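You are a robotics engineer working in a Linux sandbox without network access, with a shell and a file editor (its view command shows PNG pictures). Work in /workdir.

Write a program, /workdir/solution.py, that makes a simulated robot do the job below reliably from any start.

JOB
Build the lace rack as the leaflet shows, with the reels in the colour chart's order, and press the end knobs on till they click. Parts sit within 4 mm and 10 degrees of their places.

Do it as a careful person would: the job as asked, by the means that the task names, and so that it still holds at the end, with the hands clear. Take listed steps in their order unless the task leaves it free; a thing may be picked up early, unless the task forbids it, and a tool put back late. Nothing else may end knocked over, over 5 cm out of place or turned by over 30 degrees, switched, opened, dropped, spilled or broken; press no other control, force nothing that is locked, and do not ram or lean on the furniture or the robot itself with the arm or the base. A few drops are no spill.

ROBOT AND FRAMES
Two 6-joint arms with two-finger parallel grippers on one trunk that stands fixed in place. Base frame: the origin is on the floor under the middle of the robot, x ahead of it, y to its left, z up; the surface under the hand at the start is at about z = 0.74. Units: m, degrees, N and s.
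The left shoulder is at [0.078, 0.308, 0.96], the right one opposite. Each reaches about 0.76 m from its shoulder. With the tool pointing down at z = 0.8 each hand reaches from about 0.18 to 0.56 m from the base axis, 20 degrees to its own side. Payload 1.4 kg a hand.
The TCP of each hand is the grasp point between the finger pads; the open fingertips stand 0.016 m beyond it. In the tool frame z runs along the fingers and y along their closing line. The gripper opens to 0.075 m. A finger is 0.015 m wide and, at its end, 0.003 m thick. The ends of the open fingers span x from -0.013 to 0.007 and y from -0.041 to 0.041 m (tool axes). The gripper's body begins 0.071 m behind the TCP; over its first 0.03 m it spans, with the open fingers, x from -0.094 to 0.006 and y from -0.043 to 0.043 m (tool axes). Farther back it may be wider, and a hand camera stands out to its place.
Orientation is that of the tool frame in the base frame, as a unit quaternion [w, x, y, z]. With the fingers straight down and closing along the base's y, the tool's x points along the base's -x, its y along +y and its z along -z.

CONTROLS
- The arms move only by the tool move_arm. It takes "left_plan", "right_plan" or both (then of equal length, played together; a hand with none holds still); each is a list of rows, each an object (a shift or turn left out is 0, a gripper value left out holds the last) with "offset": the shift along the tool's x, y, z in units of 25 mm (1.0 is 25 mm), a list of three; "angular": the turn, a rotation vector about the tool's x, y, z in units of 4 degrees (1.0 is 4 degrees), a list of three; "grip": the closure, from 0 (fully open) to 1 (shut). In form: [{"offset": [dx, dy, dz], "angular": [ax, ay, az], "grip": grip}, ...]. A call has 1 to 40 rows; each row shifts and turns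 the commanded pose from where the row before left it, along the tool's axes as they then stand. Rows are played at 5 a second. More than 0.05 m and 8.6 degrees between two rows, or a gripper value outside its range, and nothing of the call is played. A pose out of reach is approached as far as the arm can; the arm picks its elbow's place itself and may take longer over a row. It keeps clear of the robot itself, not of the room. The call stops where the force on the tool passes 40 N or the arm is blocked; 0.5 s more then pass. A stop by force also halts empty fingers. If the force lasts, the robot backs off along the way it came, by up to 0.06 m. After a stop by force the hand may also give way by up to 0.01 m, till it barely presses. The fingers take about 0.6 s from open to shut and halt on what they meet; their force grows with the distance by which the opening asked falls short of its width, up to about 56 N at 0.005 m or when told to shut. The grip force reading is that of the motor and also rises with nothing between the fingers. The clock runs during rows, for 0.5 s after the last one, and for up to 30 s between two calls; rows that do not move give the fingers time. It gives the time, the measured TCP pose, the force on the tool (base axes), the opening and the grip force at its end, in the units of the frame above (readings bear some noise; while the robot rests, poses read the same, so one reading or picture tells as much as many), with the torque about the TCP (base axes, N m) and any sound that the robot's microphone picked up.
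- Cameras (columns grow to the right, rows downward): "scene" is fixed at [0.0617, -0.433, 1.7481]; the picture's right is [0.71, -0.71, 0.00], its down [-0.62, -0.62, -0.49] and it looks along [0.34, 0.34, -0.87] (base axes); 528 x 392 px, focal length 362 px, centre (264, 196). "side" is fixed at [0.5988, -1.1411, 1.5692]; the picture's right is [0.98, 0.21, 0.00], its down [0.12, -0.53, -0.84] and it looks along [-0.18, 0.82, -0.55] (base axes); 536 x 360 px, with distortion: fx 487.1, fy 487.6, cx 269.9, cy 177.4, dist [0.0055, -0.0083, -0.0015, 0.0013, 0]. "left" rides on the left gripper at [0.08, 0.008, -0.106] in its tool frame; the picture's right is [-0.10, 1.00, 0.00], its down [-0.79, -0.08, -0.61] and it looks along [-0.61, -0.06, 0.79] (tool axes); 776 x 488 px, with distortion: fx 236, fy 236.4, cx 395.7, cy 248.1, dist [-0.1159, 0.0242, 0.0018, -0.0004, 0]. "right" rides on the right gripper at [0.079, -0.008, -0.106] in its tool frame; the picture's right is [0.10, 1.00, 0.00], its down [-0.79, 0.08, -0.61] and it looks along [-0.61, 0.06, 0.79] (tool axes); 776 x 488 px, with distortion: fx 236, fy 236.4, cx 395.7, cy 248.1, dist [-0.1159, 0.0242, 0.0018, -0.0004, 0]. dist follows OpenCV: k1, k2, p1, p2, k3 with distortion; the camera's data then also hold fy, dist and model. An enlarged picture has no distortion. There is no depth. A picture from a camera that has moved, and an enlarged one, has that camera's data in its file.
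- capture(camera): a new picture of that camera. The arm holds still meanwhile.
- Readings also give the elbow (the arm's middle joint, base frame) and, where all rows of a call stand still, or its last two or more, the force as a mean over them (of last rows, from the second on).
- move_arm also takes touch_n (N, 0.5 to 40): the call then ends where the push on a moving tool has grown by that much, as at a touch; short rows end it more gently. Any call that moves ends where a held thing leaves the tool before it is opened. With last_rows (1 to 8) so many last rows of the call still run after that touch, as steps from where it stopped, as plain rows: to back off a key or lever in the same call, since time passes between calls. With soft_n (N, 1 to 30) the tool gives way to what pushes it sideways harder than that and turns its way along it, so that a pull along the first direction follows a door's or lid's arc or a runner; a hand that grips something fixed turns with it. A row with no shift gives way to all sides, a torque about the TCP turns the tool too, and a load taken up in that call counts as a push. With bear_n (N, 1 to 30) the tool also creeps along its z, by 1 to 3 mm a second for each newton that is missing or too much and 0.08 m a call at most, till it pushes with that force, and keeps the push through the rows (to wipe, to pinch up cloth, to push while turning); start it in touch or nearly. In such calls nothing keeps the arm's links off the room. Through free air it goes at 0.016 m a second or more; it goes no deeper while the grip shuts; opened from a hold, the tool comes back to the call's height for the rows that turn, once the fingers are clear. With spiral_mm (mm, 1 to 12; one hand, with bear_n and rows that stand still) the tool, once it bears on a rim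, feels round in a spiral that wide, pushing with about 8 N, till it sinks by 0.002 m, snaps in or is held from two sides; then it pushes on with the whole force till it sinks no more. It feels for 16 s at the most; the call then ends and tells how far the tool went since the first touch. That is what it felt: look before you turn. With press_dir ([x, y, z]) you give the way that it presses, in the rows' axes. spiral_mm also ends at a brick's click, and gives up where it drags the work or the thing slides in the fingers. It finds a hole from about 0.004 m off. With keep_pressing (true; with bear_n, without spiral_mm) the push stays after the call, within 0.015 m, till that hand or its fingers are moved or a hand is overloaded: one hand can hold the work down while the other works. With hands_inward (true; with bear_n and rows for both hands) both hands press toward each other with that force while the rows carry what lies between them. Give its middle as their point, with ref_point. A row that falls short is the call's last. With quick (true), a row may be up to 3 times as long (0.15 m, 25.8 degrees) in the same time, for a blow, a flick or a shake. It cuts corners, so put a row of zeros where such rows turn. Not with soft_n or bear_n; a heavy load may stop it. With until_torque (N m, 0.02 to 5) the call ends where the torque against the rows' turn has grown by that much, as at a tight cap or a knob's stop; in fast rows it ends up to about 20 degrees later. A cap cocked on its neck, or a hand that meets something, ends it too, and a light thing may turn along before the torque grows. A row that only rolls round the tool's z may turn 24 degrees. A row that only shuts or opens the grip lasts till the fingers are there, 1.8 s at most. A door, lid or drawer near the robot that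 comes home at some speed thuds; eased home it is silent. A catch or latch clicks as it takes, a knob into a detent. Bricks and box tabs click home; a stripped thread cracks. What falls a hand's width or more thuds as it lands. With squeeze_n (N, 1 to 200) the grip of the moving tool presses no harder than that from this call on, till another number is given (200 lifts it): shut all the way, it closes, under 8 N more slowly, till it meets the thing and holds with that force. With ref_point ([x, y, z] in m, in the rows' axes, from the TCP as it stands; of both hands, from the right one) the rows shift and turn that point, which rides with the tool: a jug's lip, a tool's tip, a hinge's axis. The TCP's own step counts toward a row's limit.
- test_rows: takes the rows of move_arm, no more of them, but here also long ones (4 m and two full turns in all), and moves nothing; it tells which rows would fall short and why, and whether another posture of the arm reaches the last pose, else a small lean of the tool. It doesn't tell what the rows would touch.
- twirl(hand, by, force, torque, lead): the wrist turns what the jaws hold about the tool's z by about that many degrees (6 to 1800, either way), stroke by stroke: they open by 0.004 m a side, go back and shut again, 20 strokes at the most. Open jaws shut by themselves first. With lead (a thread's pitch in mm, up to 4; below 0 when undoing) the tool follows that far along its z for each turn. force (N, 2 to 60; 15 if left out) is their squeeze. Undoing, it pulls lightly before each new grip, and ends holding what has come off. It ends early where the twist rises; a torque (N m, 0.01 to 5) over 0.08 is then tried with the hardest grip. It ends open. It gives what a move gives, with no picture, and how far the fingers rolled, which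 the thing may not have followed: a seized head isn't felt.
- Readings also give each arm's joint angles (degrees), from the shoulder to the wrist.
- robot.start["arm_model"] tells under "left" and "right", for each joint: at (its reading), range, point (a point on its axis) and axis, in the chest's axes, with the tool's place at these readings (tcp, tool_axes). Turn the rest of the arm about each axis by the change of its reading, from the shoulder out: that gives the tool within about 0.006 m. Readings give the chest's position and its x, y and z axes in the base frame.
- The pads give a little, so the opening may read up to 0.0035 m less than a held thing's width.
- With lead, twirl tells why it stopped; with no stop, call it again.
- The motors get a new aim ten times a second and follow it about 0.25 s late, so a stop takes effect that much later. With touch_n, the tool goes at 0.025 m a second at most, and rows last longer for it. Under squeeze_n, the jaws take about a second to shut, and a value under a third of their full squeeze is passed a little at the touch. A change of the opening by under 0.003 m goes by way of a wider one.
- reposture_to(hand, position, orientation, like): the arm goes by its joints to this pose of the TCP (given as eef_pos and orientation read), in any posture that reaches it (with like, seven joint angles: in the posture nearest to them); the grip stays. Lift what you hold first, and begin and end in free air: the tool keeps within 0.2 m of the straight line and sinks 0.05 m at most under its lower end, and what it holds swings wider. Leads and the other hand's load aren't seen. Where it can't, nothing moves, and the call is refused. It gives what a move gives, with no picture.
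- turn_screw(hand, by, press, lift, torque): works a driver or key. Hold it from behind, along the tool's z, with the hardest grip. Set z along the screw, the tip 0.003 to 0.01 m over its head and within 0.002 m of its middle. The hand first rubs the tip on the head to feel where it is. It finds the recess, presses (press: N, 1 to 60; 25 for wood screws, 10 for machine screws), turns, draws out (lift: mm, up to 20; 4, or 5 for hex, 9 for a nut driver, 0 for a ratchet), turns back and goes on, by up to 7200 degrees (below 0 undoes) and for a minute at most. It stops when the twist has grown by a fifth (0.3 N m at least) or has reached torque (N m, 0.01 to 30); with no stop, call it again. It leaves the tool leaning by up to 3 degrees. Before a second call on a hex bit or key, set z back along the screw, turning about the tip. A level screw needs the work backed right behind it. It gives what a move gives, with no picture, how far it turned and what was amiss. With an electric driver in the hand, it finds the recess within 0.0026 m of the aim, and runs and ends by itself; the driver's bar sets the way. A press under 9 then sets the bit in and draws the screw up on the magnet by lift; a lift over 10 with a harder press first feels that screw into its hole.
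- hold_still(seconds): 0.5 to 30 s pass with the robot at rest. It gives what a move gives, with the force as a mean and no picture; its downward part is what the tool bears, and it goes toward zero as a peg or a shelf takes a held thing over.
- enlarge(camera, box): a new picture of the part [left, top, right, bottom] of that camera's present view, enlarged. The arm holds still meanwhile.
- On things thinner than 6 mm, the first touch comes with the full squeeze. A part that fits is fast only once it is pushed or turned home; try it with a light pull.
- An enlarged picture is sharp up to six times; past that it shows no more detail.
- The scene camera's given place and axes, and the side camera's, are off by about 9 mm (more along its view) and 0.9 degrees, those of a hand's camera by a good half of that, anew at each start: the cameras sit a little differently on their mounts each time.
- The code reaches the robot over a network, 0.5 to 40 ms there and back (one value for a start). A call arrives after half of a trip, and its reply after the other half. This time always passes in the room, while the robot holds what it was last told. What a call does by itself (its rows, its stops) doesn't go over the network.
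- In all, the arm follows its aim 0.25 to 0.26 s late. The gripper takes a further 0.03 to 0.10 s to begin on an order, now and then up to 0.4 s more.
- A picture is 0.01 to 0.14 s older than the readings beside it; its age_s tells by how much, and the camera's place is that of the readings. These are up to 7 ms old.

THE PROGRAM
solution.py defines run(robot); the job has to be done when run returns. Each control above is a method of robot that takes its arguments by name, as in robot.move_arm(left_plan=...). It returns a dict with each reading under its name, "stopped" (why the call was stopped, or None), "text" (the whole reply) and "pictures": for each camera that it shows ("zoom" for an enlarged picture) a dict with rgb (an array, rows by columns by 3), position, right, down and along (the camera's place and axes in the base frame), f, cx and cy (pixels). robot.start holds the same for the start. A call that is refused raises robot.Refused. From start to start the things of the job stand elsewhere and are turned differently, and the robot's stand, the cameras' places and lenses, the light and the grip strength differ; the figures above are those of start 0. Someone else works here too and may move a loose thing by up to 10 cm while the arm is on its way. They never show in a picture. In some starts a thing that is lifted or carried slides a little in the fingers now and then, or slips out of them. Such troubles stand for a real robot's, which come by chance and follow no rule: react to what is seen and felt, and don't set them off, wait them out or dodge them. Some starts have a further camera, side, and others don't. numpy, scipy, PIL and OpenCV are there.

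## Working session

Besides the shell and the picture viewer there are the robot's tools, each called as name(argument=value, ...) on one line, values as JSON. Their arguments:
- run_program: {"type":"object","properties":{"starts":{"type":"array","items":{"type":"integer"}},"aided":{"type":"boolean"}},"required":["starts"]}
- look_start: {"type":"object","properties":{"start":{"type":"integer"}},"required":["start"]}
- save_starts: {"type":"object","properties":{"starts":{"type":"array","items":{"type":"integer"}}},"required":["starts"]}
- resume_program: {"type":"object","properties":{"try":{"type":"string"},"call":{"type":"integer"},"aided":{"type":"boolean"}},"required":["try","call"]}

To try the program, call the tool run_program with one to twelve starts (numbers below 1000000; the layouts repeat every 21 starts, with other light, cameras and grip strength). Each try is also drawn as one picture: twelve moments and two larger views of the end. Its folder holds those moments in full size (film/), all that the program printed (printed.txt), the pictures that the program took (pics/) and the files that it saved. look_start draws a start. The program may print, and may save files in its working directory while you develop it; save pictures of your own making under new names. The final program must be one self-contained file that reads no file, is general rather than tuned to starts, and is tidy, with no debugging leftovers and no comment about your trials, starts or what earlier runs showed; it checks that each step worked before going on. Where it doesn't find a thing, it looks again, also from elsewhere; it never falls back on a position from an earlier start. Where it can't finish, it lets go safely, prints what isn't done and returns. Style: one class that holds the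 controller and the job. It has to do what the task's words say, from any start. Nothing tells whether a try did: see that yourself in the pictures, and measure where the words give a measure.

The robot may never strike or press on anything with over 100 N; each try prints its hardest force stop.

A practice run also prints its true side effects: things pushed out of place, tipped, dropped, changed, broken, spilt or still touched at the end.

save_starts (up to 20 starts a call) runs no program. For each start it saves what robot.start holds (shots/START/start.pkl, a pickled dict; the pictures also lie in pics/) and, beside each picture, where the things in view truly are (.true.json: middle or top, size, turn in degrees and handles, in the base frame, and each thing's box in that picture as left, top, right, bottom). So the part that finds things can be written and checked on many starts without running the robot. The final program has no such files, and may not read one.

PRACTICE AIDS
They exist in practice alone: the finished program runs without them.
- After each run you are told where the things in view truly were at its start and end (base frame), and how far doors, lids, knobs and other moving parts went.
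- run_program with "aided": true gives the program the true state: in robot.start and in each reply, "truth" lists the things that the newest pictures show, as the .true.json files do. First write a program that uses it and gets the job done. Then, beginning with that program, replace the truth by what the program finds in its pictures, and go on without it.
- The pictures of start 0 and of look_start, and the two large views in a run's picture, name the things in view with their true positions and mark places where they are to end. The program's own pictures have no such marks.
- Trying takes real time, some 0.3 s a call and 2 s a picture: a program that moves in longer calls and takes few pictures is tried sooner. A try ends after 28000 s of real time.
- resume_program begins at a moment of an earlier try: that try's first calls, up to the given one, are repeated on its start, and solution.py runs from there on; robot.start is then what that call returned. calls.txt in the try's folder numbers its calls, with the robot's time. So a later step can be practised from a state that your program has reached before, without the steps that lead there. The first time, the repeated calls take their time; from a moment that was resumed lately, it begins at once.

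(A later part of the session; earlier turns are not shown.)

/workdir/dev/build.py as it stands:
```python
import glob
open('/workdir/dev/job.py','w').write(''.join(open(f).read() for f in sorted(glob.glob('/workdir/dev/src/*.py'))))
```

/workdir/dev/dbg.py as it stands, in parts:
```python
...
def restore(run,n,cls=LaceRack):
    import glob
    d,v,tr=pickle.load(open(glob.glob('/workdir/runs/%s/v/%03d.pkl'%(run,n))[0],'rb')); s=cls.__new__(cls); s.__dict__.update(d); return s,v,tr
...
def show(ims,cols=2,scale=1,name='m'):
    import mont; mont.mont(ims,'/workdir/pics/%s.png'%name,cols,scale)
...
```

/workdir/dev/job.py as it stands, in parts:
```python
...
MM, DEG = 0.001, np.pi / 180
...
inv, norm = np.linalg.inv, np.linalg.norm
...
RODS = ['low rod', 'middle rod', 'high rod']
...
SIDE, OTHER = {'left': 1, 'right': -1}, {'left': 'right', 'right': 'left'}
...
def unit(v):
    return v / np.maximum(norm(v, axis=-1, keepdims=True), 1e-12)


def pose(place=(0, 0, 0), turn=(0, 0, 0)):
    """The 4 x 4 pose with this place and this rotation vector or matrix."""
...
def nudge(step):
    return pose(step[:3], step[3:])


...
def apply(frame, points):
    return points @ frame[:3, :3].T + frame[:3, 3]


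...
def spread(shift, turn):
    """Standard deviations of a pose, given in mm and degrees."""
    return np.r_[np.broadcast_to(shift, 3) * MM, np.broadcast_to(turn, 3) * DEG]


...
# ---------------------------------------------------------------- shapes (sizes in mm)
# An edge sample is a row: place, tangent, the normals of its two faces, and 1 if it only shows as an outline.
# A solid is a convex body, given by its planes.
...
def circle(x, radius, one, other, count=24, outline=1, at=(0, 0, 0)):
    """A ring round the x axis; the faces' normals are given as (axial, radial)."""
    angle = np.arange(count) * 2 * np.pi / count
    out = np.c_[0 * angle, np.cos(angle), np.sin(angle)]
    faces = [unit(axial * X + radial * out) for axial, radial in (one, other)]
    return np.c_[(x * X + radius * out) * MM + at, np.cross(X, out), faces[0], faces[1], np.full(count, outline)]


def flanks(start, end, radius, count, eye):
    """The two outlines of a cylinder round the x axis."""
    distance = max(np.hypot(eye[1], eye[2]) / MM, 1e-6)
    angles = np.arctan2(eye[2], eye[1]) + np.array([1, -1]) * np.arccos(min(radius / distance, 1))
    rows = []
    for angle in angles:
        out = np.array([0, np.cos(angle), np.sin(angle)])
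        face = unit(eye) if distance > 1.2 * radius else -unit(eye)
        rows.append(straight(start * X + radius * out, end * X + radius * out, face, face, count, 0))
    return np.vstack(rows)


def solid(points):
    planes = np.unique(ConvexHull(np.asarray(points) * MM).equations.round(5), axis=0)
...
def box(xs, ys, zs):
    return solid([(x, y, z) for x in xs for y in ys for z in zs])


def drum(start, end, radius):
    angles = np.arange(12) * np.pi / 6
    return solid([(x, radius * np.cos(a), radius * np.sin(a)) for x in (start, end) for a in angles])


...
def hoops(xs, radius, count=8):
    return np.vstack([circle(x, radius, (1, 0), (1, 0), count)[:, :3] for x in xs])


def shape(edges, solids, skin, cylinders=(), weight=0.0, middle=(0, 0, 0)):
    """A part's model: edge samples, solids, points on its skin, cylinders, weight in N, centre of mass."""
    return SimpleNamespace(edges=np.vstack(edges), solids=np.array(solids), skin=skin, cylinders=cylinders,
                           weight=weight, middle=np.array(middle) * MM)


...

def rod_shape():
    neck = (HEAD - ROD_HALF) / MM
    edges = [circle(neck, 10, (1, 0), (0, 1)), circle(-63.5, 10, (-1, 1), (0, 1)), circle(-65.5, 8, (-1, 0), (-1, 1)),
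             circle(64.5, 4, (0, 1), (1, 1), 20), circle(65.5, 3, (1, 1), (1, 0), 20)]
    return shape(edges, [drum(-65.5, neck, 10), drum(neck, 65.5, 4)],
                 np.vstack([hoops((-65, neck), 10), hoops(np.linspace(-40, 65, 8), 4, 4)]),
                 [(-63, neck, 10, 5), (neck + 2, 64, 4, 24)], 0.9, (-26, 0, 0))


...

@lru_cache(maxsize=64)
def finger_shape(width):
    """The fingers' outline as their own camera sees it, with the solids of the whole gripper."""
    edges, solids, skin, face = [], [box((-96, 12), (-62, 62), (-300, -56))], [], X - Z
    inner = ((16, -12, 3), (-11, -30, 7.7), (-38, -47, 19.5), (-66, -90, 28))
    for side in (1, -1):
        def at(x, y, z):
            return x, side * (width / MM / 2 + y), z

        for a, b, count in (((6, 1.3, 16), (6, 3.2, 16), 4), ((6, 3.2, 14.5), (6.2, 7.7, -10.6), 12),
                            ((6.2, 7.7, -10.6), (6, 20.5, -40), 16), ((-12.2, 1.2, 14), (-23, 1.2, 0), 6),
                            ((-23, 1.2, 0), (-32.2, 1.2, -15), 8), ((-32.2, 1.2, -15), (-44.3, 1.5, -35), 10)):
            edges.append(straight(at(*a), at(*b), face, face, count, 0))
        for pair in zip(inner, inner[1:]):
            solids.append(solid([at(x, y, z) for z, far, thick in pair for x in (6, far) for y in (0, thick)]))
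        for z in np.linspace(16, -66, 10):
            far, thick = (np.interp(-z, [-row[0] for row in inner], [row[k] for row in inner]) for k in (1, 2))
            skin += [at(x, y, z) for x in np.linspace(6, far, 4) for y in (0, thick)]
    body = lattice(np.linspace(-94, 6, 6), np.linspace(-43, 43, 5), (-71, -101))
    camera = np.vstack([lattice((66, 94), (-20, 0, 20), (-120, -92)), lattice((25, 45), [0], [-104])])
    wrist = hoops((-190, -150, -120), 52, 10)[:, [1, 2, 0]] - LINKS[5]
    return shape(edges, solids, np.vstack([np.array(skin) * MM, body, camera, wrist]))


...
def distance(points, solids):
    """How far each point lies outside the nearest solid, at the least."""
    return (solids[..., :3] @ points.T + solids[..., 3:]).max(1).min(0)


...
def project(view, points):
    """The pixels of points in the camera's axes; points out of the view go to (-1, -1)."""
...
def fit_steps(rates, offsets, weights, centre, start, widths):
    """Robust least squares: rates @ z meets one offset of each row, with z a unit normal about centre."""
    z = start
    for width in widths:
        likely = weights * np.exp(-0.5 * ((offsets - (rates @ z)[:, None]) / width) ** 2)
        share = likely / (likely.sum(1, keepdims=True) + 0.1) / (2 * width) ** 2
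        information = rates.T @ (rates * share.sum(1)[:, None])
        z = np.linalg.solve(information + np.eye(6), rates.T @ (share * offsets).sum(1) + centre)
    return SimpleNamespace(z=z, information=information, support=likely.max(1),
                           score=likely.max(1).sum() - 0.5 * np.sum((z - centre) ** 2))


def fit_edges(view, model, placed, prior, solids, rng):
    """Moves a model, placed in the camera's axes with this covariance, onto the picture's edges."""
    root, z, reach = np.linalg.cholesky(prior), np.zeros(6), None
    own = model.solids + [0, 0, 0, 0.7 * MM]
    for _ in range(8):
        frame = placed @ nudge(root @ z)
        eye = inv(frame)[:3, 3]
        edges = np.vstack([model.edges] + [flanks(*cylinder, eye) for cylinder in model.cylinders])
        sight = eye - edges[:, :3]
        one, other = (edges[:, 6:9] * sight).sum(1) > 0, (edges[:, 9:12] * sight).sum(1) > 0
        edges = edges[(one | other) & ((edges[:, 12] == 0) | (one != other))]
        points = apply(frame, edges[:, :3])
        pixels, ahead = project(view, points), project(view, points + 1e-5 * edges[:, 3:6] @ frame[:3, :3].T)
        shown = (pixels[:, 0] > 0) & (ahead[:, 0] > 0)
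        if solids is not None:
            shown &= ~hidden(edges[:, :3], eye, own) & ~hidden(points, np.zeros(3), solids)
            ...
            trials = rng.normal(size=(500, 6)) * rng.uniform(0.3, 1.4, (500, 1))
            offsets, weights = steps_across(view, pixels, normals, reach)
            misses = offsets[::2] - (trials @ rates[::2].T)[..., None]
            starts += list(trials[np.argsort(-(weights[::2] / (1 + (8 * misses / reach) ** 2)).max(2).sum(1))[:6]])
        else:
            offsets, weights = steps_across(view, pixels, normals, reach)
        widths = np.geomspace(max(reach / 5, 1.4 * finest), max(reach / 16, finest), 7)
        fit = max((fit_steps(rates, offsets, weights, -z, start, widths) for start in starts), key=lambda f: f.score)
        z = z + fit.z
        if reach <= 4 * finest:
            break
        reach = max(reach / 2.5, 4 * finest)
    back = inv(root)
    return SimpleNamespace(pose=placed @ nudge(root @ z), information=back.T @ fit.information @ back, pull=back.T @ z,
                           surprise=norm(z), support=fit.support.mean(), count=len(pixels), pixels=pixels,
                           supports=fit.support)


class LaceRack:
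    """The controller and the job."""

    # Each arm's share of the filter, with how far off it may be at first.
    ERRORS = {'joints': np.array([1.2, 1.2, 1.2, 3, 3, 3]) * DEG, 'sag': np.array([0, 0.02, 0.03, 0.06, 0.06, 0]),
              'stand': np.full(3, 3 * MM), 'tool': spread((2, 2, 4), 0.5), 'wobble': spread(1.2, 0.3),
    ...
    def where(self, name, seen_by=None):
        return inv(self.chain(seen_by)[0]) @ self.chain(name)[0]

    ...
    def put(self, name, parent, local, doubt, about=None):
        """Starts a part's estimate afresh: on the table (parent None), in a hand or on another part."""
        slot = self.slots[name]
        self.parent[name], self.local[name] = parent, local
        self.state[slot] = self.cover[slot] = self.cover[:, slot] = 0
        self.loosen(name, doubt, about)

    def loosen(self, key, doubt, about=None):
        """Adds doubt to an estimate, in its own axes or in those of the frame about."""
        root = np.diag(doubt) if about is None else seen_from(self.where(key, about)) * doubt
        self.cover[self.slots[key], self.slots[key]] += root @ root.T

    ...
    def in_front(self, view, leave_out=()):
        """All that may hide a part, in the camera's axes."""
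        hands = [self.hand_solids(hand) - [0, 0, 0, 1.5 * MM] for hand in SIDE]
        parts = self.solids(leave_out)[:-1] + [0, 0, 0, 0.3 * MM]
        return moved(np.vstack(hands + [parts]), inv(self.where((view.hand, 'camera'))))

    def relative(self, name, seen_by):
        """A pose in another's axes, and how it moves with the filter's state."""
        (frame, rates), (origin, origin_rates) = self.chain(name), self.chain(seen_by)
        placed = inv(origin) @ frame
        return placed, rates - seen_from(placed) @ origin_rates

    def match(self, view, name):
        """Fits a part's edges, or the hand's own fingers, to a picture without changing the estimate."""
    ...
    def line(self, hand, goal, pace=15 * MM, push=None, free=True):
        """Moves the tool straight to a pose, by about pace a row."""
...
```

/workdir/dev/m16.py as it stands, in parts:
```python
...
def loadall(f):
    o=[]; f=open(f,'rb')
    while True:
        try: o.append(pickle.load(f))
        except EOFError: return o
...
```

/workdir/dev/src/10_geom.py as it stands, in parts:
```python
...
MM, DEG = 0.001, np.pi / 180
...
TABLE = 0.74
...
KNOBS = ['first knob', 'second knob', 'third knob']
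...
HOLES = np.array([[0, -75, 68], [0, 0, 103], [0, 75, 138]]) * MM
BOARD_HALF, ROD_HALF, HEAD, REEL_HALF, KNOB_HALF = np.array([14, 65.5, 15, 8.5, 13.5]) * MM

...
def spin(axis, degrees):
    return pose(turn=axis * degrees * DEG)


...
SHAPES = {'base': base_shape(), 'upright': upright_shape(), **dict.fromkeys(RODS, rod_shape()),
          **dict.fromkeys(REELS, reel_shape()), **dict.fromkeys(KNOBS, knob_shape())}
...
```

View /workdir/pics/m.png

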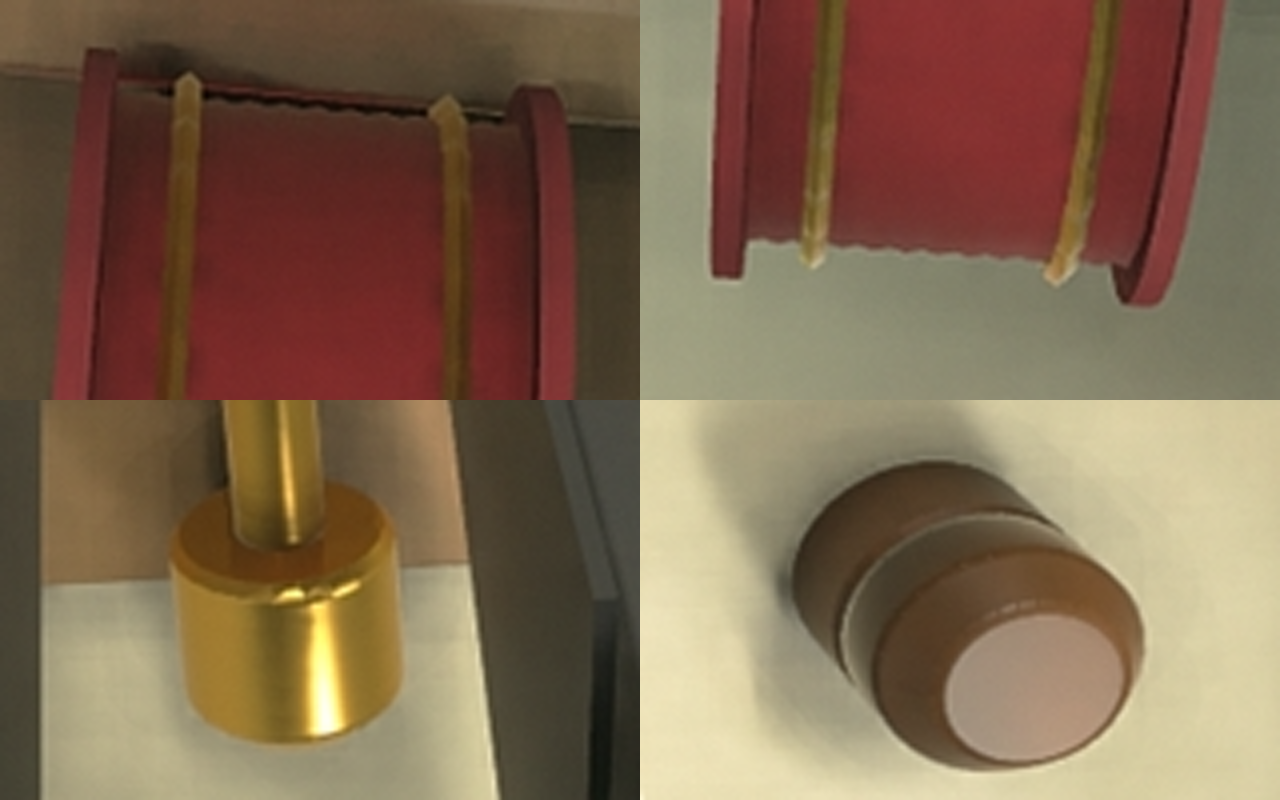

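```bash
cd /workdir; python3 - <<'E'
p='dev/src/10_geom.py'; s=open(p).read()
s=s.replace('''    return SimpleNamespace(edges=np.vstack(edges), solids=np.array(solids), skin=skin, cylinders=cylinders,
                           weight=weight, middle=np.array(middle) * MM)''','''    return SimpleNamespace(edges=numbered(edges), solids=np.array(solids), skin=skin, cylinders=cylinders,
                           weight=weight, middle=np.array(middle) * MM)''')
s=s.replace('''def shape(edges,''','''def numbered(edges, first=0):
    return np.vstack([np.c_[edge, np.full(len(edge), first + i)] for i, edge in enumerate(edges)] + [np.zeros((0, 14))])


def shape(edges,''')
s=s.replace('''# An edge sample is a row: place, tangent, the normals of its two faces, and 1 if it only shows as an outline.''','''# An edge sample is a row: place, tangent, the normals of its two faces, 1 if it only shows as an outline,
# and the number of its edge.''')
s=s.replace("    return np.vstack(rows)\n\n\ndef solid","    return rows\n\n\ndef solid")
s=s.replace("edges = np.vstack([model.edges] + [flanks(*cylinder, eye) for cylinder in model.cylinders])",
 "edges = np.vstack([model.edges, numbered([e for each in model.cylinders for e in flanks(*each, eye)], 1000)])")
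s=s.replace("z = np.linalg.solve(information + np.eye(6), rates.T","z = np.linalg.solve(information + np.eye(len(z)), rates.T")
old=s[s.index("        z = z + fit.z\n        if reach"):]
new='''        if reach <= 4 * finest:
            break
        z, reach = z + fit.z, max(reach / 2.5, 4 * finest)
    # Each edge may lie a little off the model as a whole, so that thin parts tell little about their distance.
    slack = (edges[:, 13:] == np.unique(edges[:, 13])) * (0.15 * MM * view.fx / points[:, 2:])
    none = np.zeros(slack.shape[1])
    fit = fit_steps(np.c_[rates, slack], offsets, weights, np.r_[-z, none], np.r_[fit.z, none], [finest] * 3)
    z, both, back = z + fit.z[:6], fit.information, inv(root)
    information = both[:6, :6] - both[:6, 6:] @ np.linalg.solve(both[6:, 6:] + np.eye(len(none)), both[6:, :6])
    return SimpleNamespace(pose=placed @ nudge(root @ z), information=back.T @ information @ back, pull=back.T @ z,
                           surprise=norm(z), support=fit.support.mean(), count=len(pixels), pixels=pixels,
                           supports=fit.support, slack=(edges[:, 13], slack @ fit.z[6:] * points[:, 2] / view.fx / MM))

'''
s=s.replace(old,new)
s=s.replace("    for _ in range(8):\n        frame = placed","    while True:\n        frame = placed")
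s=s.replace("box((-96, 12), (-62, 62), (-300, -56))","box((-96, 7), (-62, 62), (-300, -59))")
old=s[s.index("def rod_shape():"):s.index("@lru_cache")]
new='''def turned(profile, count, creases=()):
    """The rings and cylinders of a turned part, from the corners (x, radius) of its profile."""
    faces = [(-1, 0)] + [(r0 - r1, x1 - x0) for (x0, r0), (x1, r1) in zip(profile, profile[1:])] + [(1, 0)]
    rings = [circle(x, r, faces[i], faces[i + 1], count, i not in creases) for i, (x, r) in enumerate(profile)]
    return rings, [(x0, x1, r0, int((x1 - x0) / 5) + 4) for (x0, r0), (x1, r1) in zip(profile, profile[1:])
                   if r0 == r1 and x1 - x0 > 3]


def rod_shape(head=15, end=1.5, under=1, tip=1.2, big=10, thin=4, half=65.5):
    neck = head - half
    edges, cylinders = turned([(-half, big - end), (end - half, big), (neck - under, big), (neck, big - under), (neck, thin),
                               (half - tip, thin), (half, thin - tip)], 20)
    return shape(edges, [drum(-half, neck, 10), drum(neck, half, 4)],
                 np.vstack([hoops((-65, neck), 10), hoops(np.linspace(-40, 65, 8), 4, 4)]), cylinders, 0.9, (-26, 0, 0))


def reel_shape(half=8.7, inner=7.5, rim=28, lace=26.5, hub=13, bore=6.8):
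    edges, cylinders = turned([(-half, rim), (-inner, rim), (-inner, lace), (inner, lace), (inner, rim), (half, rim)], 40)
    for side in (1, -1):
        face = (side, 0)
        edges += [circle(side * half, hub, face, face, 20, 0), circle(side * half, bore, face, (0, -1), 16)]
    return shape(edges[:2] + edges[4:], [drum(-half, half, 27)], hoops((-half, half), 28, 12), cylinders, 0.3)


def knob_shape(high=27, top=7.5, cone=5, ring=9, groove=16, r1=12, r2=12, deep=10.5):
    x = -high / 2
    edges, cylinders = turned([(x, top), (x + cone, r1), (x + ring, r1), (x + (ring + groove) / 2, deep), (x + groove, r2), (-x, r2)], 28, (0,))
    return shape(edges[:3] + edges[4:], [drum(x + cone, -x, 11)], hoops((x, -x), 12), cylinders, 0.1)


'''
s=s.replace(old,new); open(p,'w').write(s)
E
python3 dev/build.py; cd dev; cat > cal.py <<'E'
from dbg import *
import job,re,sys
def views(runs,pat,minz=2):
    out=[]
    for run in runs:
        for l in open('../runs/%s/trace.txt'%run):
            m=re.search(r'pic (\d+) (\w+) z([\d.]+) (%s) n'%pat,l)
            if m and float(m[3])>=minz: out.append((run,int(m[1]),m[4]))
    return out
def truepose(s,name,tr):
    T=s.where(name); key='rod' if name in RODS else 'reel'
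    t=min([t for t in tr if key in t['name']],key=lambda t:norm(t['centre']-T[:3,3])); return np.array(t['centre'])
if __name__=='__main__':
    for run,n,name in views(['018_start3','018_start24','018_start45'],sys.argv[1]):
        s,v,tr=restore(run,n,Off); s.verbose=False; c=truepose(s,name,tr)
        if norm(c-s.where(name)[:3,3])>0.008: continue
        held=s.parent[name] in SIDE
        s.loosen(name,spread(2,1)); f=s.match(v,name)
        if not f: continue
        C=s.where((v.hand,'camera')); e=inv(C)[:3,:3]@((C@f.pose)[:3,3]-c)/MM; d=unit(f.pose[:3,3]); sd=np.sqrt(1/max(1e-9,(lambda u:u@f.information[:3,:3]@u)(f.pose[:3,:3].T@d)))/MM
        g,b=f.slack
        print(run[4:],n,name,'H' if held else ' ','sup %.2f depth err %.1f lateral %.1f'%(f.support,e@d,norm(e-d*(e@d))),' '.join('%d:%.2f(%.1f)'%(k%990,b[g==k].mean(),f.supports[g==k].mean()) for k in np.unique(g) if (g==k).sum()>3))
E
python3 cal.py 'red|orange|yellow' | cut -c1-180 | head -30
```

```text
start3 53 red   sup 0.67 depth err 0.8 lateral 3.0 0:0.13(0.9) 1:-0.09(0.7) 2:0.00(0.2) 3:-0.06(0.8) 7:0.17(0.8) 10:-0.00(0.3) 11:0.01(0.2)
start3 54 red   sup 0.80 depth err -5.5 lateral 1.2 0:-0.02(1.0) 1:0.04(0.8) 2:-0.01(0.9) 3:0.05(1.0) 7:0.00(0.0) 10:-0.06(0.9) 11:0.06(0.8)
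start3 55 red H sup 0.90 depth err -6.1 lateral 0.8 0:-0.03(1.0) 1:0.03(0.9) 3:0.03(1.0) 10:-0.03(0.9) 11:0.02(0.6)
start3 57 red H sup 0.86 depth err -8.1 lateral 0.9 0:-0.03(0.9) 1:0.02(0.6) 3:0.01(0.9) 10:-0.06(0.8) 11:0.02(0.9)
start3 58 red H sup 0.89 depth err -8.7 lateral 2.0 0:-0.03(0.9) 1:0.04(0.8) 3:0.01(0.9) 10:-0.06(0.8) 11:0.01(1.0)
start3 60 orange   sup 0.88 depth err -7.1 lateral 2.6 0:0.01(0.9) 1:-0.04(0.7) 2:-0.10(0.8) 3:0.05(1.0) 7:0.20(0.7) 10:-0.06(0.9) 11:0.06(0.8)
start3 61 orange   sup 0.84 depth err -6.0 lateral 1.4 0:0.01(1.0) 1:-0.03(0.9) 2:-0.08(0.8) 3:0.07(1.0) 7:0.20(0.1) 10:-0.03(0.9) 11:0.06(0.9)
start3 62 orange H sup 0.82 depth err -5.8 lateral 1.7 0:-0.00(0.9) 1:0.03(0.7) 3:0.02(0.9) 10:-0.04(0.7) 11:0.03(0.9)
start3 64 orange H sup 0.84 depth err -7.6 lateral 1.4 0:0.00(0.9) 1:0.06(0.7) 3:-0.01(0.9) 10:-0.07(0.9) 11:0.04(0.8)
start3 65 orange H sup 0.86 depth err -7.9 lateral 1.4 0:0.00(0.9) 1:0.05(0.8) 3:-0.01(0.9) 10:-0.05(1.0) 11:0.03(0.8)
start3 67 yellow   sup 0.86 depth err -7.5 lateral 1.8 0:-0.08(1.0) 1:0.08(0.5) 2:0.00(0.8) 3:0.02(1.0) 7:-0.15(0.6) 10:-0.08(0.8) 11:0.10(0.8)
start3 68 yellow   sup 0.92 depth err -6.3 lateral 0.2 0:-0.05(1.0) 1:0.04(0.7) 2:-0.05(0.8) 3:0.05(1.0) 10:-0.07(0.9) 11:0.06(0.9)
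start3 69 yellow H sup 0.82 depth err -6.6 lateral 1.0 0:-0.01(1.0) 1:0.07(0.6) 3:0.00(0.8) 10:-0.07(0.8) 11:0.02(0.8)
start3 71 yellow H sup 0.82 depth err -6.4 lateral 0.2 0:-0.01(0.9) 1:0.10(0.7) 3:0.02(0.8) 10:-0.09(0.9) 11:0.05(0.8)
start3 72 yellow H sup 0.84 depth err -8.4 lateral 1.6 0:-0.01(1.0) 1:0.09(0.8) 3:0.01(0.8) 10:-0.09(0.9) 11:0.04(0.8)
start24 57 red   sup 0.84 depth err -7.3 lateral 4.5 0:-0.06(1.0) 1:0.07(0.9) 2:-0.03(1.0) 3:0.04(0.9) 7:-0.04(0.0) 10:-0.10(0.9) 11:0.07(0.8)
start24 58 red   sup 0.80 depth err -4.4 lateral 3.5 0:0.07(0.9) 1:0.01(0.8) 2:-0.09(0.5) 3:0.08(0.9) 7:0.22(0.6) 10:-0.03(1.0) 11:0.04(0.5)
start24 59 red H sup 0.83 depth err -4.8 lateral 1.2 0:-0.03(0.9) 2:0.00(0.8) 3:0.05(0.8) 4:0.01(0.7) 10:-0.02(0.8) 11:-0.01(0.8)
start24 61 red H sup 0.80 depth err -5.4 lateral 3.3 0:-0.04(1.0) 2:0.03(0.7) 3:-0.05(0.9) 4:0.04(0.6) 10:-0.04(0.8) 11:0.02(1.0)
start24 62 red H sup 0.83 depth err -5.6 lateral 2.5 0:-0.05(1.0) 1:0.08(0.8) 2:0.02(0.8) 3:-0.02(0.9) 4:0.03(0.5) 10:-0.02(0.9) 11:0.03(0.9)
start24 64 orange   sup 0.82 depth err -6.6 lateral 5.0 0:0.01(0.9) 1:-0.04(0.8) 2:-0.12(0.8) 3:0.06(1.0) 7:0.23(0.3) 10:-0.05(1.0) 11:0.05(0.7)
start24 65 orange   sup 0.77 depth err -5.2 lateral 2.8 0:0.01(0.9) 1:-0.04(0.8) 2:-0.01(0.5) 3:0.02(0.9) 7:0.00(0.0) 10:-0.04(0.9) 11:0.06(0.8)
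start24 66 orange H sup 0.85 depth err -5.8 lateral 3.0 0:-0.03(1.0) 2:0.04(0.8) 3:0.02(0.9) 4:-0.03(0.7) 10:-0.02(0.9) 11:0.01(0.8)
start24 68 orange H sup 0.82 depth err -5.7 lateral 3.0 0:-0.12(0.9) 2:0.03(0.9) 3:0.06(0.9) 4:0.02(0.6) 10:-0.00(1.0) 11:-0.02(0.7)
start24 69 orange H sup 0.81 depth err -5.7 lateral 3.0 0:-0.11(0.9) 2:0.02(0.9) 3:0.05(0.9) 4:-0.01(0.5) 10:-0.00(0.9) 11:-0.02(0.8)
start24 71 yellow   sup 0.88 depth err -7.3 lateral 2.3 0:0.01(0.9) 1:-0.02(0.9) 2:-0.10(0.7) 3:0.10(0.9) 7:0.18(0.8) 10:-0.04(0.7) 11:0.06(0.8)
start24 72 yellow   sup 0.94 depth err -4.6 lateral 1.1 0:-0.01(0.9) 1:-0.07(0.9) 2:-0.03(0.8) 3:0.06(0.9) 6:-0.01(1.0) 7:-0.02(1.0) 10:-0.06(0.9) 11:0.06(0.9)
start24 73 yellow H sup 0.91 depth err -5.4 lateral 1.1 0:-0.00(1.0) 2:0.03(0.9) 3:-0.00(1.0) 4:-0.00(1.0) 10:-0.04(0.8) 11:0.01(0.9)
start24 75 yellow H sup 0.89 depth err -5.4 lateral 3.0 0:-0.04(1.0) 2:0.04(0.8) 3:0.03(1.0) 10:-0.06(0.9) 11:0.03(0.8)
start24 76 yellow H sup 0.90 depth err -5.5 lateral 3.1 0:-0.05(1.0) 2:0.02(0.8) 3:0.04(1.0) 10:-0.06(0.9) 11:0.02(0.8)
```

```bash
cd /workdir; sed -i 's/half=8.7, inner=7.5, rim=28, lace=26.5, hub=13, bore=6.8/half=9, inner=7.8, rim=29, lace=27.6, hub=13.5, bore=7/; s/np.array(\[14, 65.5, 15, 8.5, 13.5\])/np.array([14, 65.5, 15, 9, 13.5])/' dev/src/10_geom.py; python3 dev/build.py; cd dev;  python3 cal.py 'red|orange|yellow' | awk '{for(i=1;i<=NF;i++) if($i=="err") printf "%s%s ", $(i+1), ($4=="H"?"H":"")}'; echo; sed -i 's/def views(runs,pat,minz=2)/def views(runs,pat,minz=1.8)/' cal.py; python3 cal.py '\w+ rod' | cut -c1-190 | head -20
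```

```text
-0.5 0.5 -0.3H -2.4H -2.9H 0.5 0.6 0.3H -1.9H -2.1H 0.3 0.3 -0.6H -0.8H -2.6H 0.5 1.0 1.5H 0.3H 0.3H 1.0 1.6 0.3H -5.1H -1.2H 0.4 2.0 0.7H 0.2H 0.2H 0.4 0.9 0.1H 1.8 1.8 0.3H -3.6H 0.5 2.3 1.2H -1.9H -3.2H 
start3 22 low rod   sup 0.66 depth err 1.5 lateral 2.1 0:-0.02(0.6) 2:-0.01(0.3) 3:0.02(0.0) 4:0.05(0.1) 6:0.02(0.8) 10:0.02(0.7) 11:-0.10(0.4) 12:0.08(0.6) 13:-0.03(0.9)
start3 23 low rod   sup 0.71 depth err 2.2 lateral 1.3 2:0.06(0.5) 3:-0.02(0.9) 4:-0.04(0.3) 6:0.01(0.8) 10:0.05(0.8) 11:-0.05(0.7) 12:-0.03(0.6) 13:0.03(0.9)
start3 24 low rod H sup 0.88 depth err 0.8 lateral 1.6 6:-0.00(0.9) 12:-0.01(0.8) 13:0.00(0.9)
start3 31 middle rod   sup 0.65 depth err 1.8 lateral 1.5 0:-0.03(0.7) 2:0.01(0.3) 3:0.01(0.1) 4:0.05(0.3) 6:0.01(0.7) 10:0.01(0.7) 11:-0.09(0.6) 12:0.07(0.5) 13:-0.03(0.9)
start3 32 middle rod   sup 0.71 depth err 3.7 lateral 0.4 2:-0.01(0.6) 3:-0.02(0.9) 4:-0.04(0.4) 6:-0.02(0.7) 10:-0.04(0.7) 11:-0.06(0.7) 12:0.03(0.5) 13:0.03(0.9)
start3 33 middle rod H sup 0.84 depth err 2.4 lateral 0.8 6:-0.00(0.9) 12:0.05(0.7) 13:-0.05(0.8)
start3 44 high rod   sup 0.59 depth err 2.0 lateral 1.6 0:-0.02(0.7) 2:-0.05(0.2) 3:0.02(0.1) 4:0.00(0.1) 6:0.01(0.8) 10:0.06(0.7) 11:-0.06(0.4) 12:-0.00(0.5) 13:0.02(0.8)
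start3 45 high rod   sup 0.71 depth err 3.2 lateral 0.3 2:-0.00(0.7) 3:-0.01(0.9) 4:-0.02(0.5) 6:-0.00(0.7) 10:-0.01(0.7) 11:-0.09(0.6) 12:-0.03(0.6) 13:0.04(0.9)
start3 46 high rod H sup 0.76 depth err 3.2 lateral 1.7 6:-0.00(0.9) 12:0.03(0.6) 13:-0.02(0.7)
start3 52 high rod   sup 0.63 depth err -0.8 lateral 2.3 0:-0.04(0.5) 3:0.04(0.7) 4:-0.09(0.6) 10:0.03(0.5) 11:-0.03(0.6) 12:0.06(0.9) 13:-0.05(0.8)
start24 22 low rod   sup 0.42 depth err 1.3 lateral 1.7 0:0.02(0.7) 3:0.01(0.0) 4:0.01(0.2) 6:0.00(0.5) 11:0.02(0.7) 12:0.05(0.4) 13:-0.04(0.4)
start24 23 low rod   sup 0.45 depth err 1.4 lateral 1.3 0:0.03(0.8) 4:-0.04(0.3) 6:-0.01(0.4) 11:0.05(0.8) 12:-0.01(0.5) 13:-0.02(0.3)
start24 24 low rod H sup 0.86 depth err 1.4 lateral 1.2 6:0.00(0.9) 12:0.01(0.8) 13:-0.01(0.8)
start24 39 middle rod   sup 0.60 depth err 1.3 lateral 1.5 0:-0.03(0.7) 1:0.07(0.6) 3:0.01(0.0) 4:0.06(0.3) 6:0.02(0.8) 10:0.00(0.7) 11:-0.09(0.3) 12:0.04(0.5) 13:0.00(0.8)
start24 40 middle rod   sup 0.64 depth err 1.4 lateral 0.4 1:-0.00(0.7) 2:-0.04(0.6) 4:-0.02(0.3) 6:0.01(0.7) 10:0.05(0.7) 11:-0.09(0.7) 12:-0.09(0.6) 13:0.08(0.7)
start24 41 middle rod H sup 0.79 depth err 2.4 lateral 1.0 6:0.00(0.9) 12:0.07(0.7) 13:-0.07(0.8)
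start24 48 high rod   sup 0.62 depth err 2.0 lateral 0.9 0:-0.02(0.7) 1:0.07(0.6) 3:0.02(0.0) 4:0.02(0.1) 6:0.02(0.8) 10:0.05(0.7) 11:-0.04(0.3) 12:0.03(0.5) 13:-0.01(0.9)
start24 49 high rod   sup 0.65 depth err 2.2 lateral 0.8 1:0.01(0.3) 2:0.03(0.5) 4:-0.02(0.3) 6:0.01(0.8) 10:0.01(0.9) 11:-0.07(0.3) 12:-0.01(0.5) 13:0.03(0.9)
start24 50 high rod H sup 0.71 depth err 0.9 lateral 0.8 6:0.00(0.9) 12:0.01(0.5) 13:-0.01(0.8)
start45 22 low rod   sup 0.68 depth err 1.7 lateral 1.9 0:-0.04(0.7) 1:0.05(0.7) 2:0.01(0.2) 3:0.01(0.0) 4:0.02(0.1) 6:0.02(0.8) 10:0.03(0.8) 11:-0.10(0.6) 12:0.10(0.6) 13:-0.02(0.9)
```

```bash
cd /workdir/dev; cat > cal2.py <<'E'
from cal import *
data=[]
for run,n,name in views(['018_start3','018_start24','018_start45'],r'\w+ rod'):
    s,v,tr=restore(run,n,Off); s.verbose=False
    if s.parent[name] is not None: continue
    P,R=s.relative(name,(v.hand,'camera')); C=s.where((v.hand,'camera'))
    data.append((v,P,np.diag(spread(1.5,0.7)**2),s.in_front(v,[name]),C,truepose(s,name,tr)))
def ev(**k):
    m=rod_shape(**k); F=[fit_edges(v,m,P,cov,sol,np.random.default_rng(0)) for v,P,cov,sol,C,c in data]
    e=[(inv(d[4])[:3,:3]@((d[4]@f.pose)[:3,3]-d[5]))@unit(f.pose[:3,3])/MM for f,d in zip(F,data)]
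    return '%.3f/%.1f'%(np.mean([f.support for f in F]),np.mean(e))
print(len(data),ev())
for k,vals in dict(head=(12,13,14,15,16),end=(1,2,2.5,3),under=(0.5,1.5,2),tip=(0.6,0.9,1.5,2),half=(64,64.5,65,66),big=(9.7,9.85),thin=(3.8,3.9)).items(): print(k,[(x,ev(**{k:x})) for x in vals])
E
python3 cal2.py
```

```text
18 0.601/1.5
head [(12, '0.590/1.1'), (13, '0.597/1.2'), (14, '0.596/1.5'), (15, '0.601/1.5'), (16, '0.615/1.3')]
end [(1, '0.605/1.8'), (2, '0.601/1.4'), (2.5, '0.600/1.4'), (3, '0.601/1.3')]
under [(0.5, '0.600/1.3'), (1.5, '0.598/1.5'), (2, '0.590/1.5')]
tip [(0.6, '0.569/1.4'), (0.9, '0.575/1.5'), (1.5, '0.627/1.4'), (2, '0.637/1.4')]
half [(64, '0.578/0.4'), (64.5, '0.618/0.4'), (65, '0.597/0.6'), (66, '0.587/2.3')]
big [(9.7, '0.605/1.1'), (9.85, '0.607/1.3')]
thin [(3.8, '0.614/1.3'), (3.9, '0.624/1.4')]
```

```bash
cd /workdir/dev; sed -i '/^for k,vals/d' cal2.py; cat >> cal2.py <<'E'
P=dict(head=15,end=2,under=1,tip=2,half=65,big=10,thin=3.95)
for k,vals in dict(half=(64.7,65,65.3,65.6),head=(13,14,15,15.5,16,16.5,17),end=(1,1.5,2,2.5,3),under=(0.5,1,1.5,2),tip=(1.6,2,2.4,2.8),big=(9.8,10,10.2)).items():
    r=[(ev(**{**P,k:x}),x) for x in vals]; print(k,r); P[k]=max(r)[1]
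E
python3 cal2.py
```

```text
18 0.601/1.5
half [('0.630/0.9', 64.7), ('0.632/1.0', 65), ('0.630/0.9', 65.3), ('0.641/1.3', 65.6)]
head [('0.642/1.0', 13), ('0.637/1.3', 14), ('0.641/1.3', 15), ('0.643/1.6', 15.5), ('0.664/1.8', 16), ('0.672/1.4', 16.5), ('0.678/0.9', 17)]
end [('0.661/1.3', 1), ('0.676/1.2', 1.5), ('0.678/0.9', 2), ('0.675/0.9', 2.5), ('0.666/0.8', 3)]
under [('0.668/0.8', 0.5), ('0.678/0.9', 1), ('0.674/1.2', 1.5), ('0.659/1.5', 2)]
tip [('0.673/1.0', 1.6), ('0.678/0.9', 2), ('0.688/1.0', 2.4), ('0.675/0.9', 2.8)]
big [('0.706/0.9', 9.8), ('0.688/1.0', 10), ('0.651/1.0', 10.2)]
```

```bash
cd /workdir/dev; cat > r3.py <<'E'
from cal import *
def side(v,P,xr,half=16,res=0.1):
    eye=inv(P)[:3,3]; u=unit(np.cross(X,eye)); xs=np.arange(*xr,res); ys=np.arange(-half,half,res)
    pts=(xs[None,:,None]*X+ys[:,None,None]*u)*MM; uv=project(v,apply(P,pts)).astype(np.float32); im=cv2.remap(v.rgb,uv[...,0],uv[...,1],cv2.INTER_CUBIC)
    for x in range(xr[0],xr[1],2):
        cv2.line(im,(int((x-xr[0])/res),0),(int((x-xr[0])/res),14 if x%10==0 else 6),(0,0,255))
        if x%10==0: cv2.putText(im,str(x),(int((x-xr[0])/res)-8,26),0,0.4,(0,0,255))
    return im
if __name__=='__main__':
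    ims=[]
    for run,n,name in(('018_start3',52,'high rod'),('018_start3',51,'high rod'),('018_start3',22,'low rod')):
        s,v,tr=restore(run,n,Off); f=s.match(v,name); print(inv(f.pose)[:3,3]/MM); ims.append(side(v,f.pose,(-70,70),14))
    show(ims,1,1)
E
python3 r3.py
```

```text
   pic 52 left z1.8 high rod n 51 sup 0.62 sur 1.3 [-4.1  0.6 -0.1  0.   0.2  0.3]
[-37.7  18.2 147.7]
   pic 51 left z1.7 high rod n 69 sup 0.60 sur 2.1 [ 1.2 -0.9 -2.5 -0.  -1.1  0.2]
[-12.8  13.8 124. ]
   pic 22 left z2.7 low rod n 95 sup 0.66 sur 1.1 [ 0.9 -1.6 -1.8 -0.1 -0.1  0.6]
[ 52.1  -7.5 210.1]
```

View /workdir/pics/m.png

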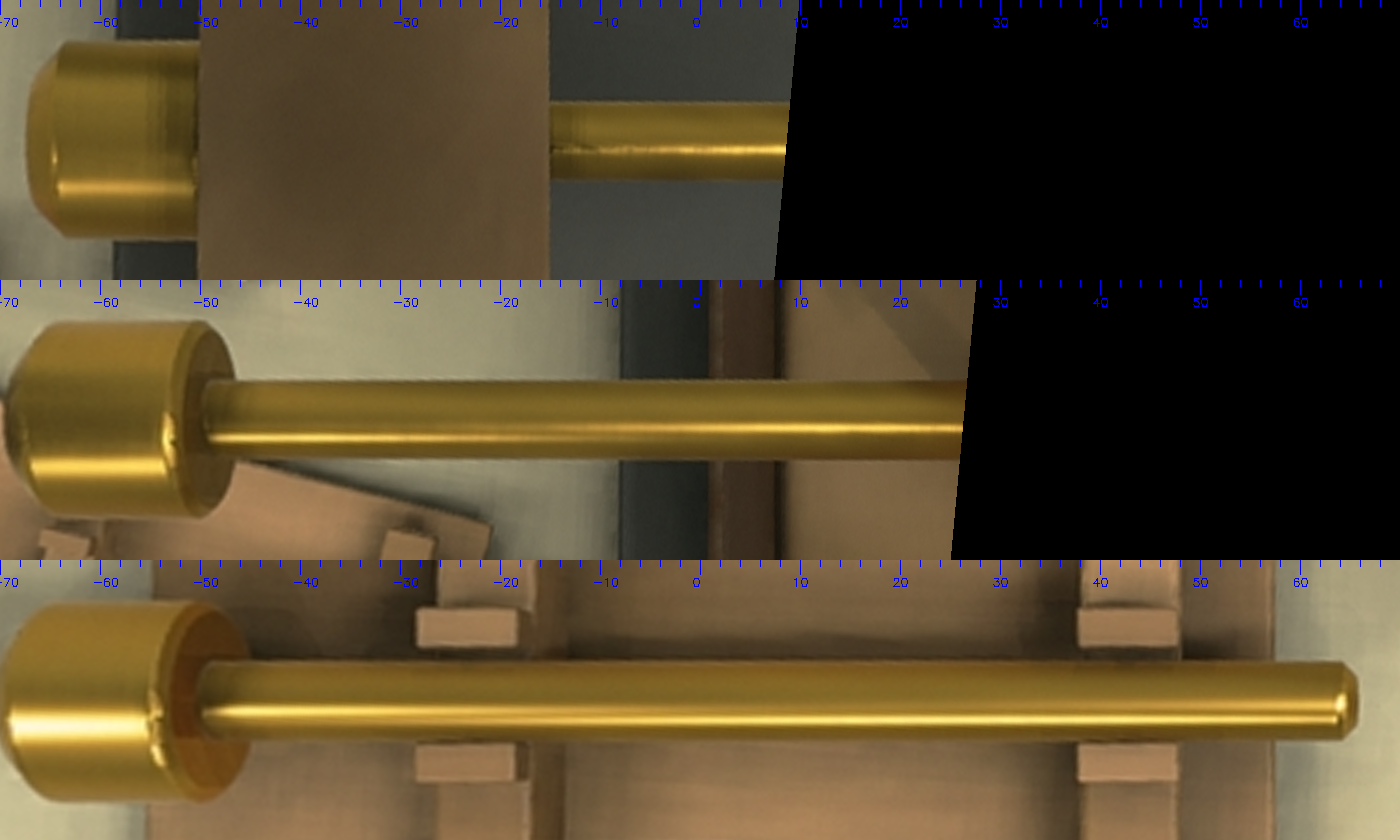

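```bash
cd /workdir; python3 - <<'E'
p='dev/src/10_geom.py'; s=open(p).read()
old=s[s.index("def rod_shape("):s.index("def knob_shape(")]
new='''def rod_shape():
    edges, cylinders = turned([(-65.5, 7.9), (-63.5, 9.9), (-49.5, 9.9), (-48.5, 8.9), (-48.5, 4), (63.7, 4), (65.5, 2.5)], 20)
    return shape(edges[:4] + edges[5:], [drum(-65.5, -48.5, 10), drum(-48.5, 65.5, 4)],
                 np.vstack([hoops((-65, -49), 10), hoops(np.linspace(-40, 65, 8), 4, 4)]), cylinders, 0.9, (-26, 0, 0))


def reel_shape():
    edges, cylinders = turned([(-9, 29), (-7.8, 29), (-7.8, 27.6), (7.8, 27.6), (7.8, 29), (9, 29)], 40)
    for side in (1, -1):
        face = (side, 0)
        edges += [circle(side * 9, 13.5, face, face, 20, 0), circle(side * 9, 7, face, (0, -1), 16)]
    return shape(edges[:2] + edges[4:], [drum(-9, 9, 27)], hoops((-9, 9), 29, 12), cylinders, 0.3)


'''
s=s.replace(old,new).replace("np.array([14, 65.5, 15, 9, 13.5])","np.array([14, 65.5, 17, 9, 13.5])"); open(p,'w').write(s)
E
python3 dev/build.py; cd dev; cat > cal3.py <<'E'
from r3 import *
def ray(s,v,px,z):
    C=s.where((v.hand,'camera')); d=C[:3,:3]@np.array([(px[0]-v.cx)/v.fx,(px[1]-v.cy)/v.fy,1]); return C[:3,3]+d*(z-C[2,3])/d[2]
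s,v,_=restore('018_start3',24,Off); K=[ray(s,v,p,TABLE+0.0135) for p in((703,90),(638,343))]; print(np.array(K)*1000)
data=[]
for run in('018_start3','018_start24','018_start45'):
  for n in range(13,50):
    s,v,_=restore(run,n,Off); s.verbose=False
    for k in K:
        s.put(KNOBS[0],None,pose(k)@spin(Y,90),spread((0.3,2,2),(0.1,0.3,0.3))); P,R=s.relative(KNOBS[0],(v.hand,'camera'))
        if v.fx/norm(P[:3,3])>1800 and (project(v,apply(P,SHAPES[KNOBS[0]].skin))[:,0]>0).all():
            f=s.match(v,KNOBS[0])
            if f and f.support>0.35 and f.count>40: data.append((v,P,R@s.cover@R.T+np.diag(spread(.25,.12)**2),s.in_front(v,[KNOBS[0]]),f)); print(run,n,'%.0f %.2f'%(v.fx/norm(P[:3,3]),f.support),'elev %.0f'%(np.arcsin(unit(inv(P)[:3,3])[0])/DEG),end='; ')
pickle.dump(data,open('/tmp/kn.pkl','wb'))
def ev(**k):
    m=knob_shape(**k); d=(k.get('high',27)-27)/2*MM
    return np.mean([(lambda f:f.support if f else 0)(fit_edges(v,m,P@pose(-d*X),cov,sol,np.random.default_rng(0))) for v,P,cov,sol,_ in data[:14]])
P=dict(high=27,top=7.5,cone=5,ring=9,groove=16,r1=12,r2=12,deep=10.5); print(ev(**P))
for it in range(2):
  for k,st in dict(r1=.4,r2=.4,top=.5,high=1,cone=.7,groove=1,ring=1).items():
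    r=[(round(ev(**{**P,k:P[k]+i*st/(it+1)}),3),round(P[k]+i*st/(it+1),2)) for i in(-2,-1,0,1,2)]; P[k]=max(r)[1]; print(k,r)
print(P)
E
python3 cal3.py 2>&1 | sed 's/np.float64//g'
```

```text
[[238.1 289.8 753.5]
 [279.2 393.  753.5]]
018_start3 22 2388 0.50 elev -54; 018_start3 24 2006 0.35 elev -58; 018_start3 24 1836 0.48 elev -51; 018_start24 22 2395 0.49 elev -54; 018_start24 23 2264 0.44 elev -49; 018_start24 24 1986 0.39 elev -58; 018_start24 24 1812 0.45 elev -50; 018_start45 22 2386 0.47 elev -53; 018_start45 23 2252 0.37 elev -47; 018_start45 24 1809 0.43 elev -49; 0.43680477144749486
r1 [((0.475), 11.2), ((0.451), 11.6), ((0.437), 12.0), ((0.407), 12.4), ((0.395), 12.8)]
r2 [((0.589), 11.2), ((0.547), 11.6), ((0.475), 12.0), ((0.473), 12.4), ((0.467), 12.8)]
top [((0.493), 6.5), ((0.587), 7.0), ((0.589), 7.5), ((0.557), 8.0), ((0.501), 8.5)]
high [((0.609), 25.0), ((0.6), 26.0), ((0.589), 27.0), ((0.579), 28.0), ((0.573), 29.0)]
cone [((0.666), 3.6), ((0.616), 4.3), ((0.609), 5.0), ((0.573), 5.7), ((0.501), 6.4)]
groove [((0.65), 14.0), ((0.663), 15.0), ((0.666), 16.0), ((0.671), 17.0), ((0.671), 18.0)]
ring [((0.683), 7.0), ((0.679), 8.0), ((0.671), 9.0), ((0.661), 10.0), ((0.648), 11.0)]
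r1 [((0.559), 10.8), ((0.636), 11.0), ((0.683), 11.2), ((0.698), 11.4), ((0.666), 11.6)]
r2 [((0.65), 10.8), ((0.672), 11.0), ((0.698), 11.2), ((0.705), 11.4), ((0.686), 11.6)]
top [((0.662), 7.0), ((0.698), 7.25), ((0.705), 7.5), ((0.658), 7.75), ((0.592), 8.0)]
high [((0.724), 24.0), ((0.717), 24.5), ((0.705), 25.0), ((0.693), 25.5), ((0.687), 26.0)]
cone [((0.693), 2.9), ((0.717), 3.25), ((0.724), 3.6), ((0.711), 3.95), ((0.667), 4.3)]
groove [((0.721), 17.0), ((0.723), 17.5), ((0.724), 18.0), ((0.724), 18.5), ((0.725), 19.0)]
ring [((0.702), 6.0), ((0.703), 6.5), ((0.725), 7.0), ((0.721), 7.5), ((0.715), 8.0)]
{'high': 24.0, 'top': 7.5, 'cone': 3.6, 'ring': 7.0, 'groove': 19.0, 'r1': 11.4, 'r2': 11.4, 'deep': 10.5}
```

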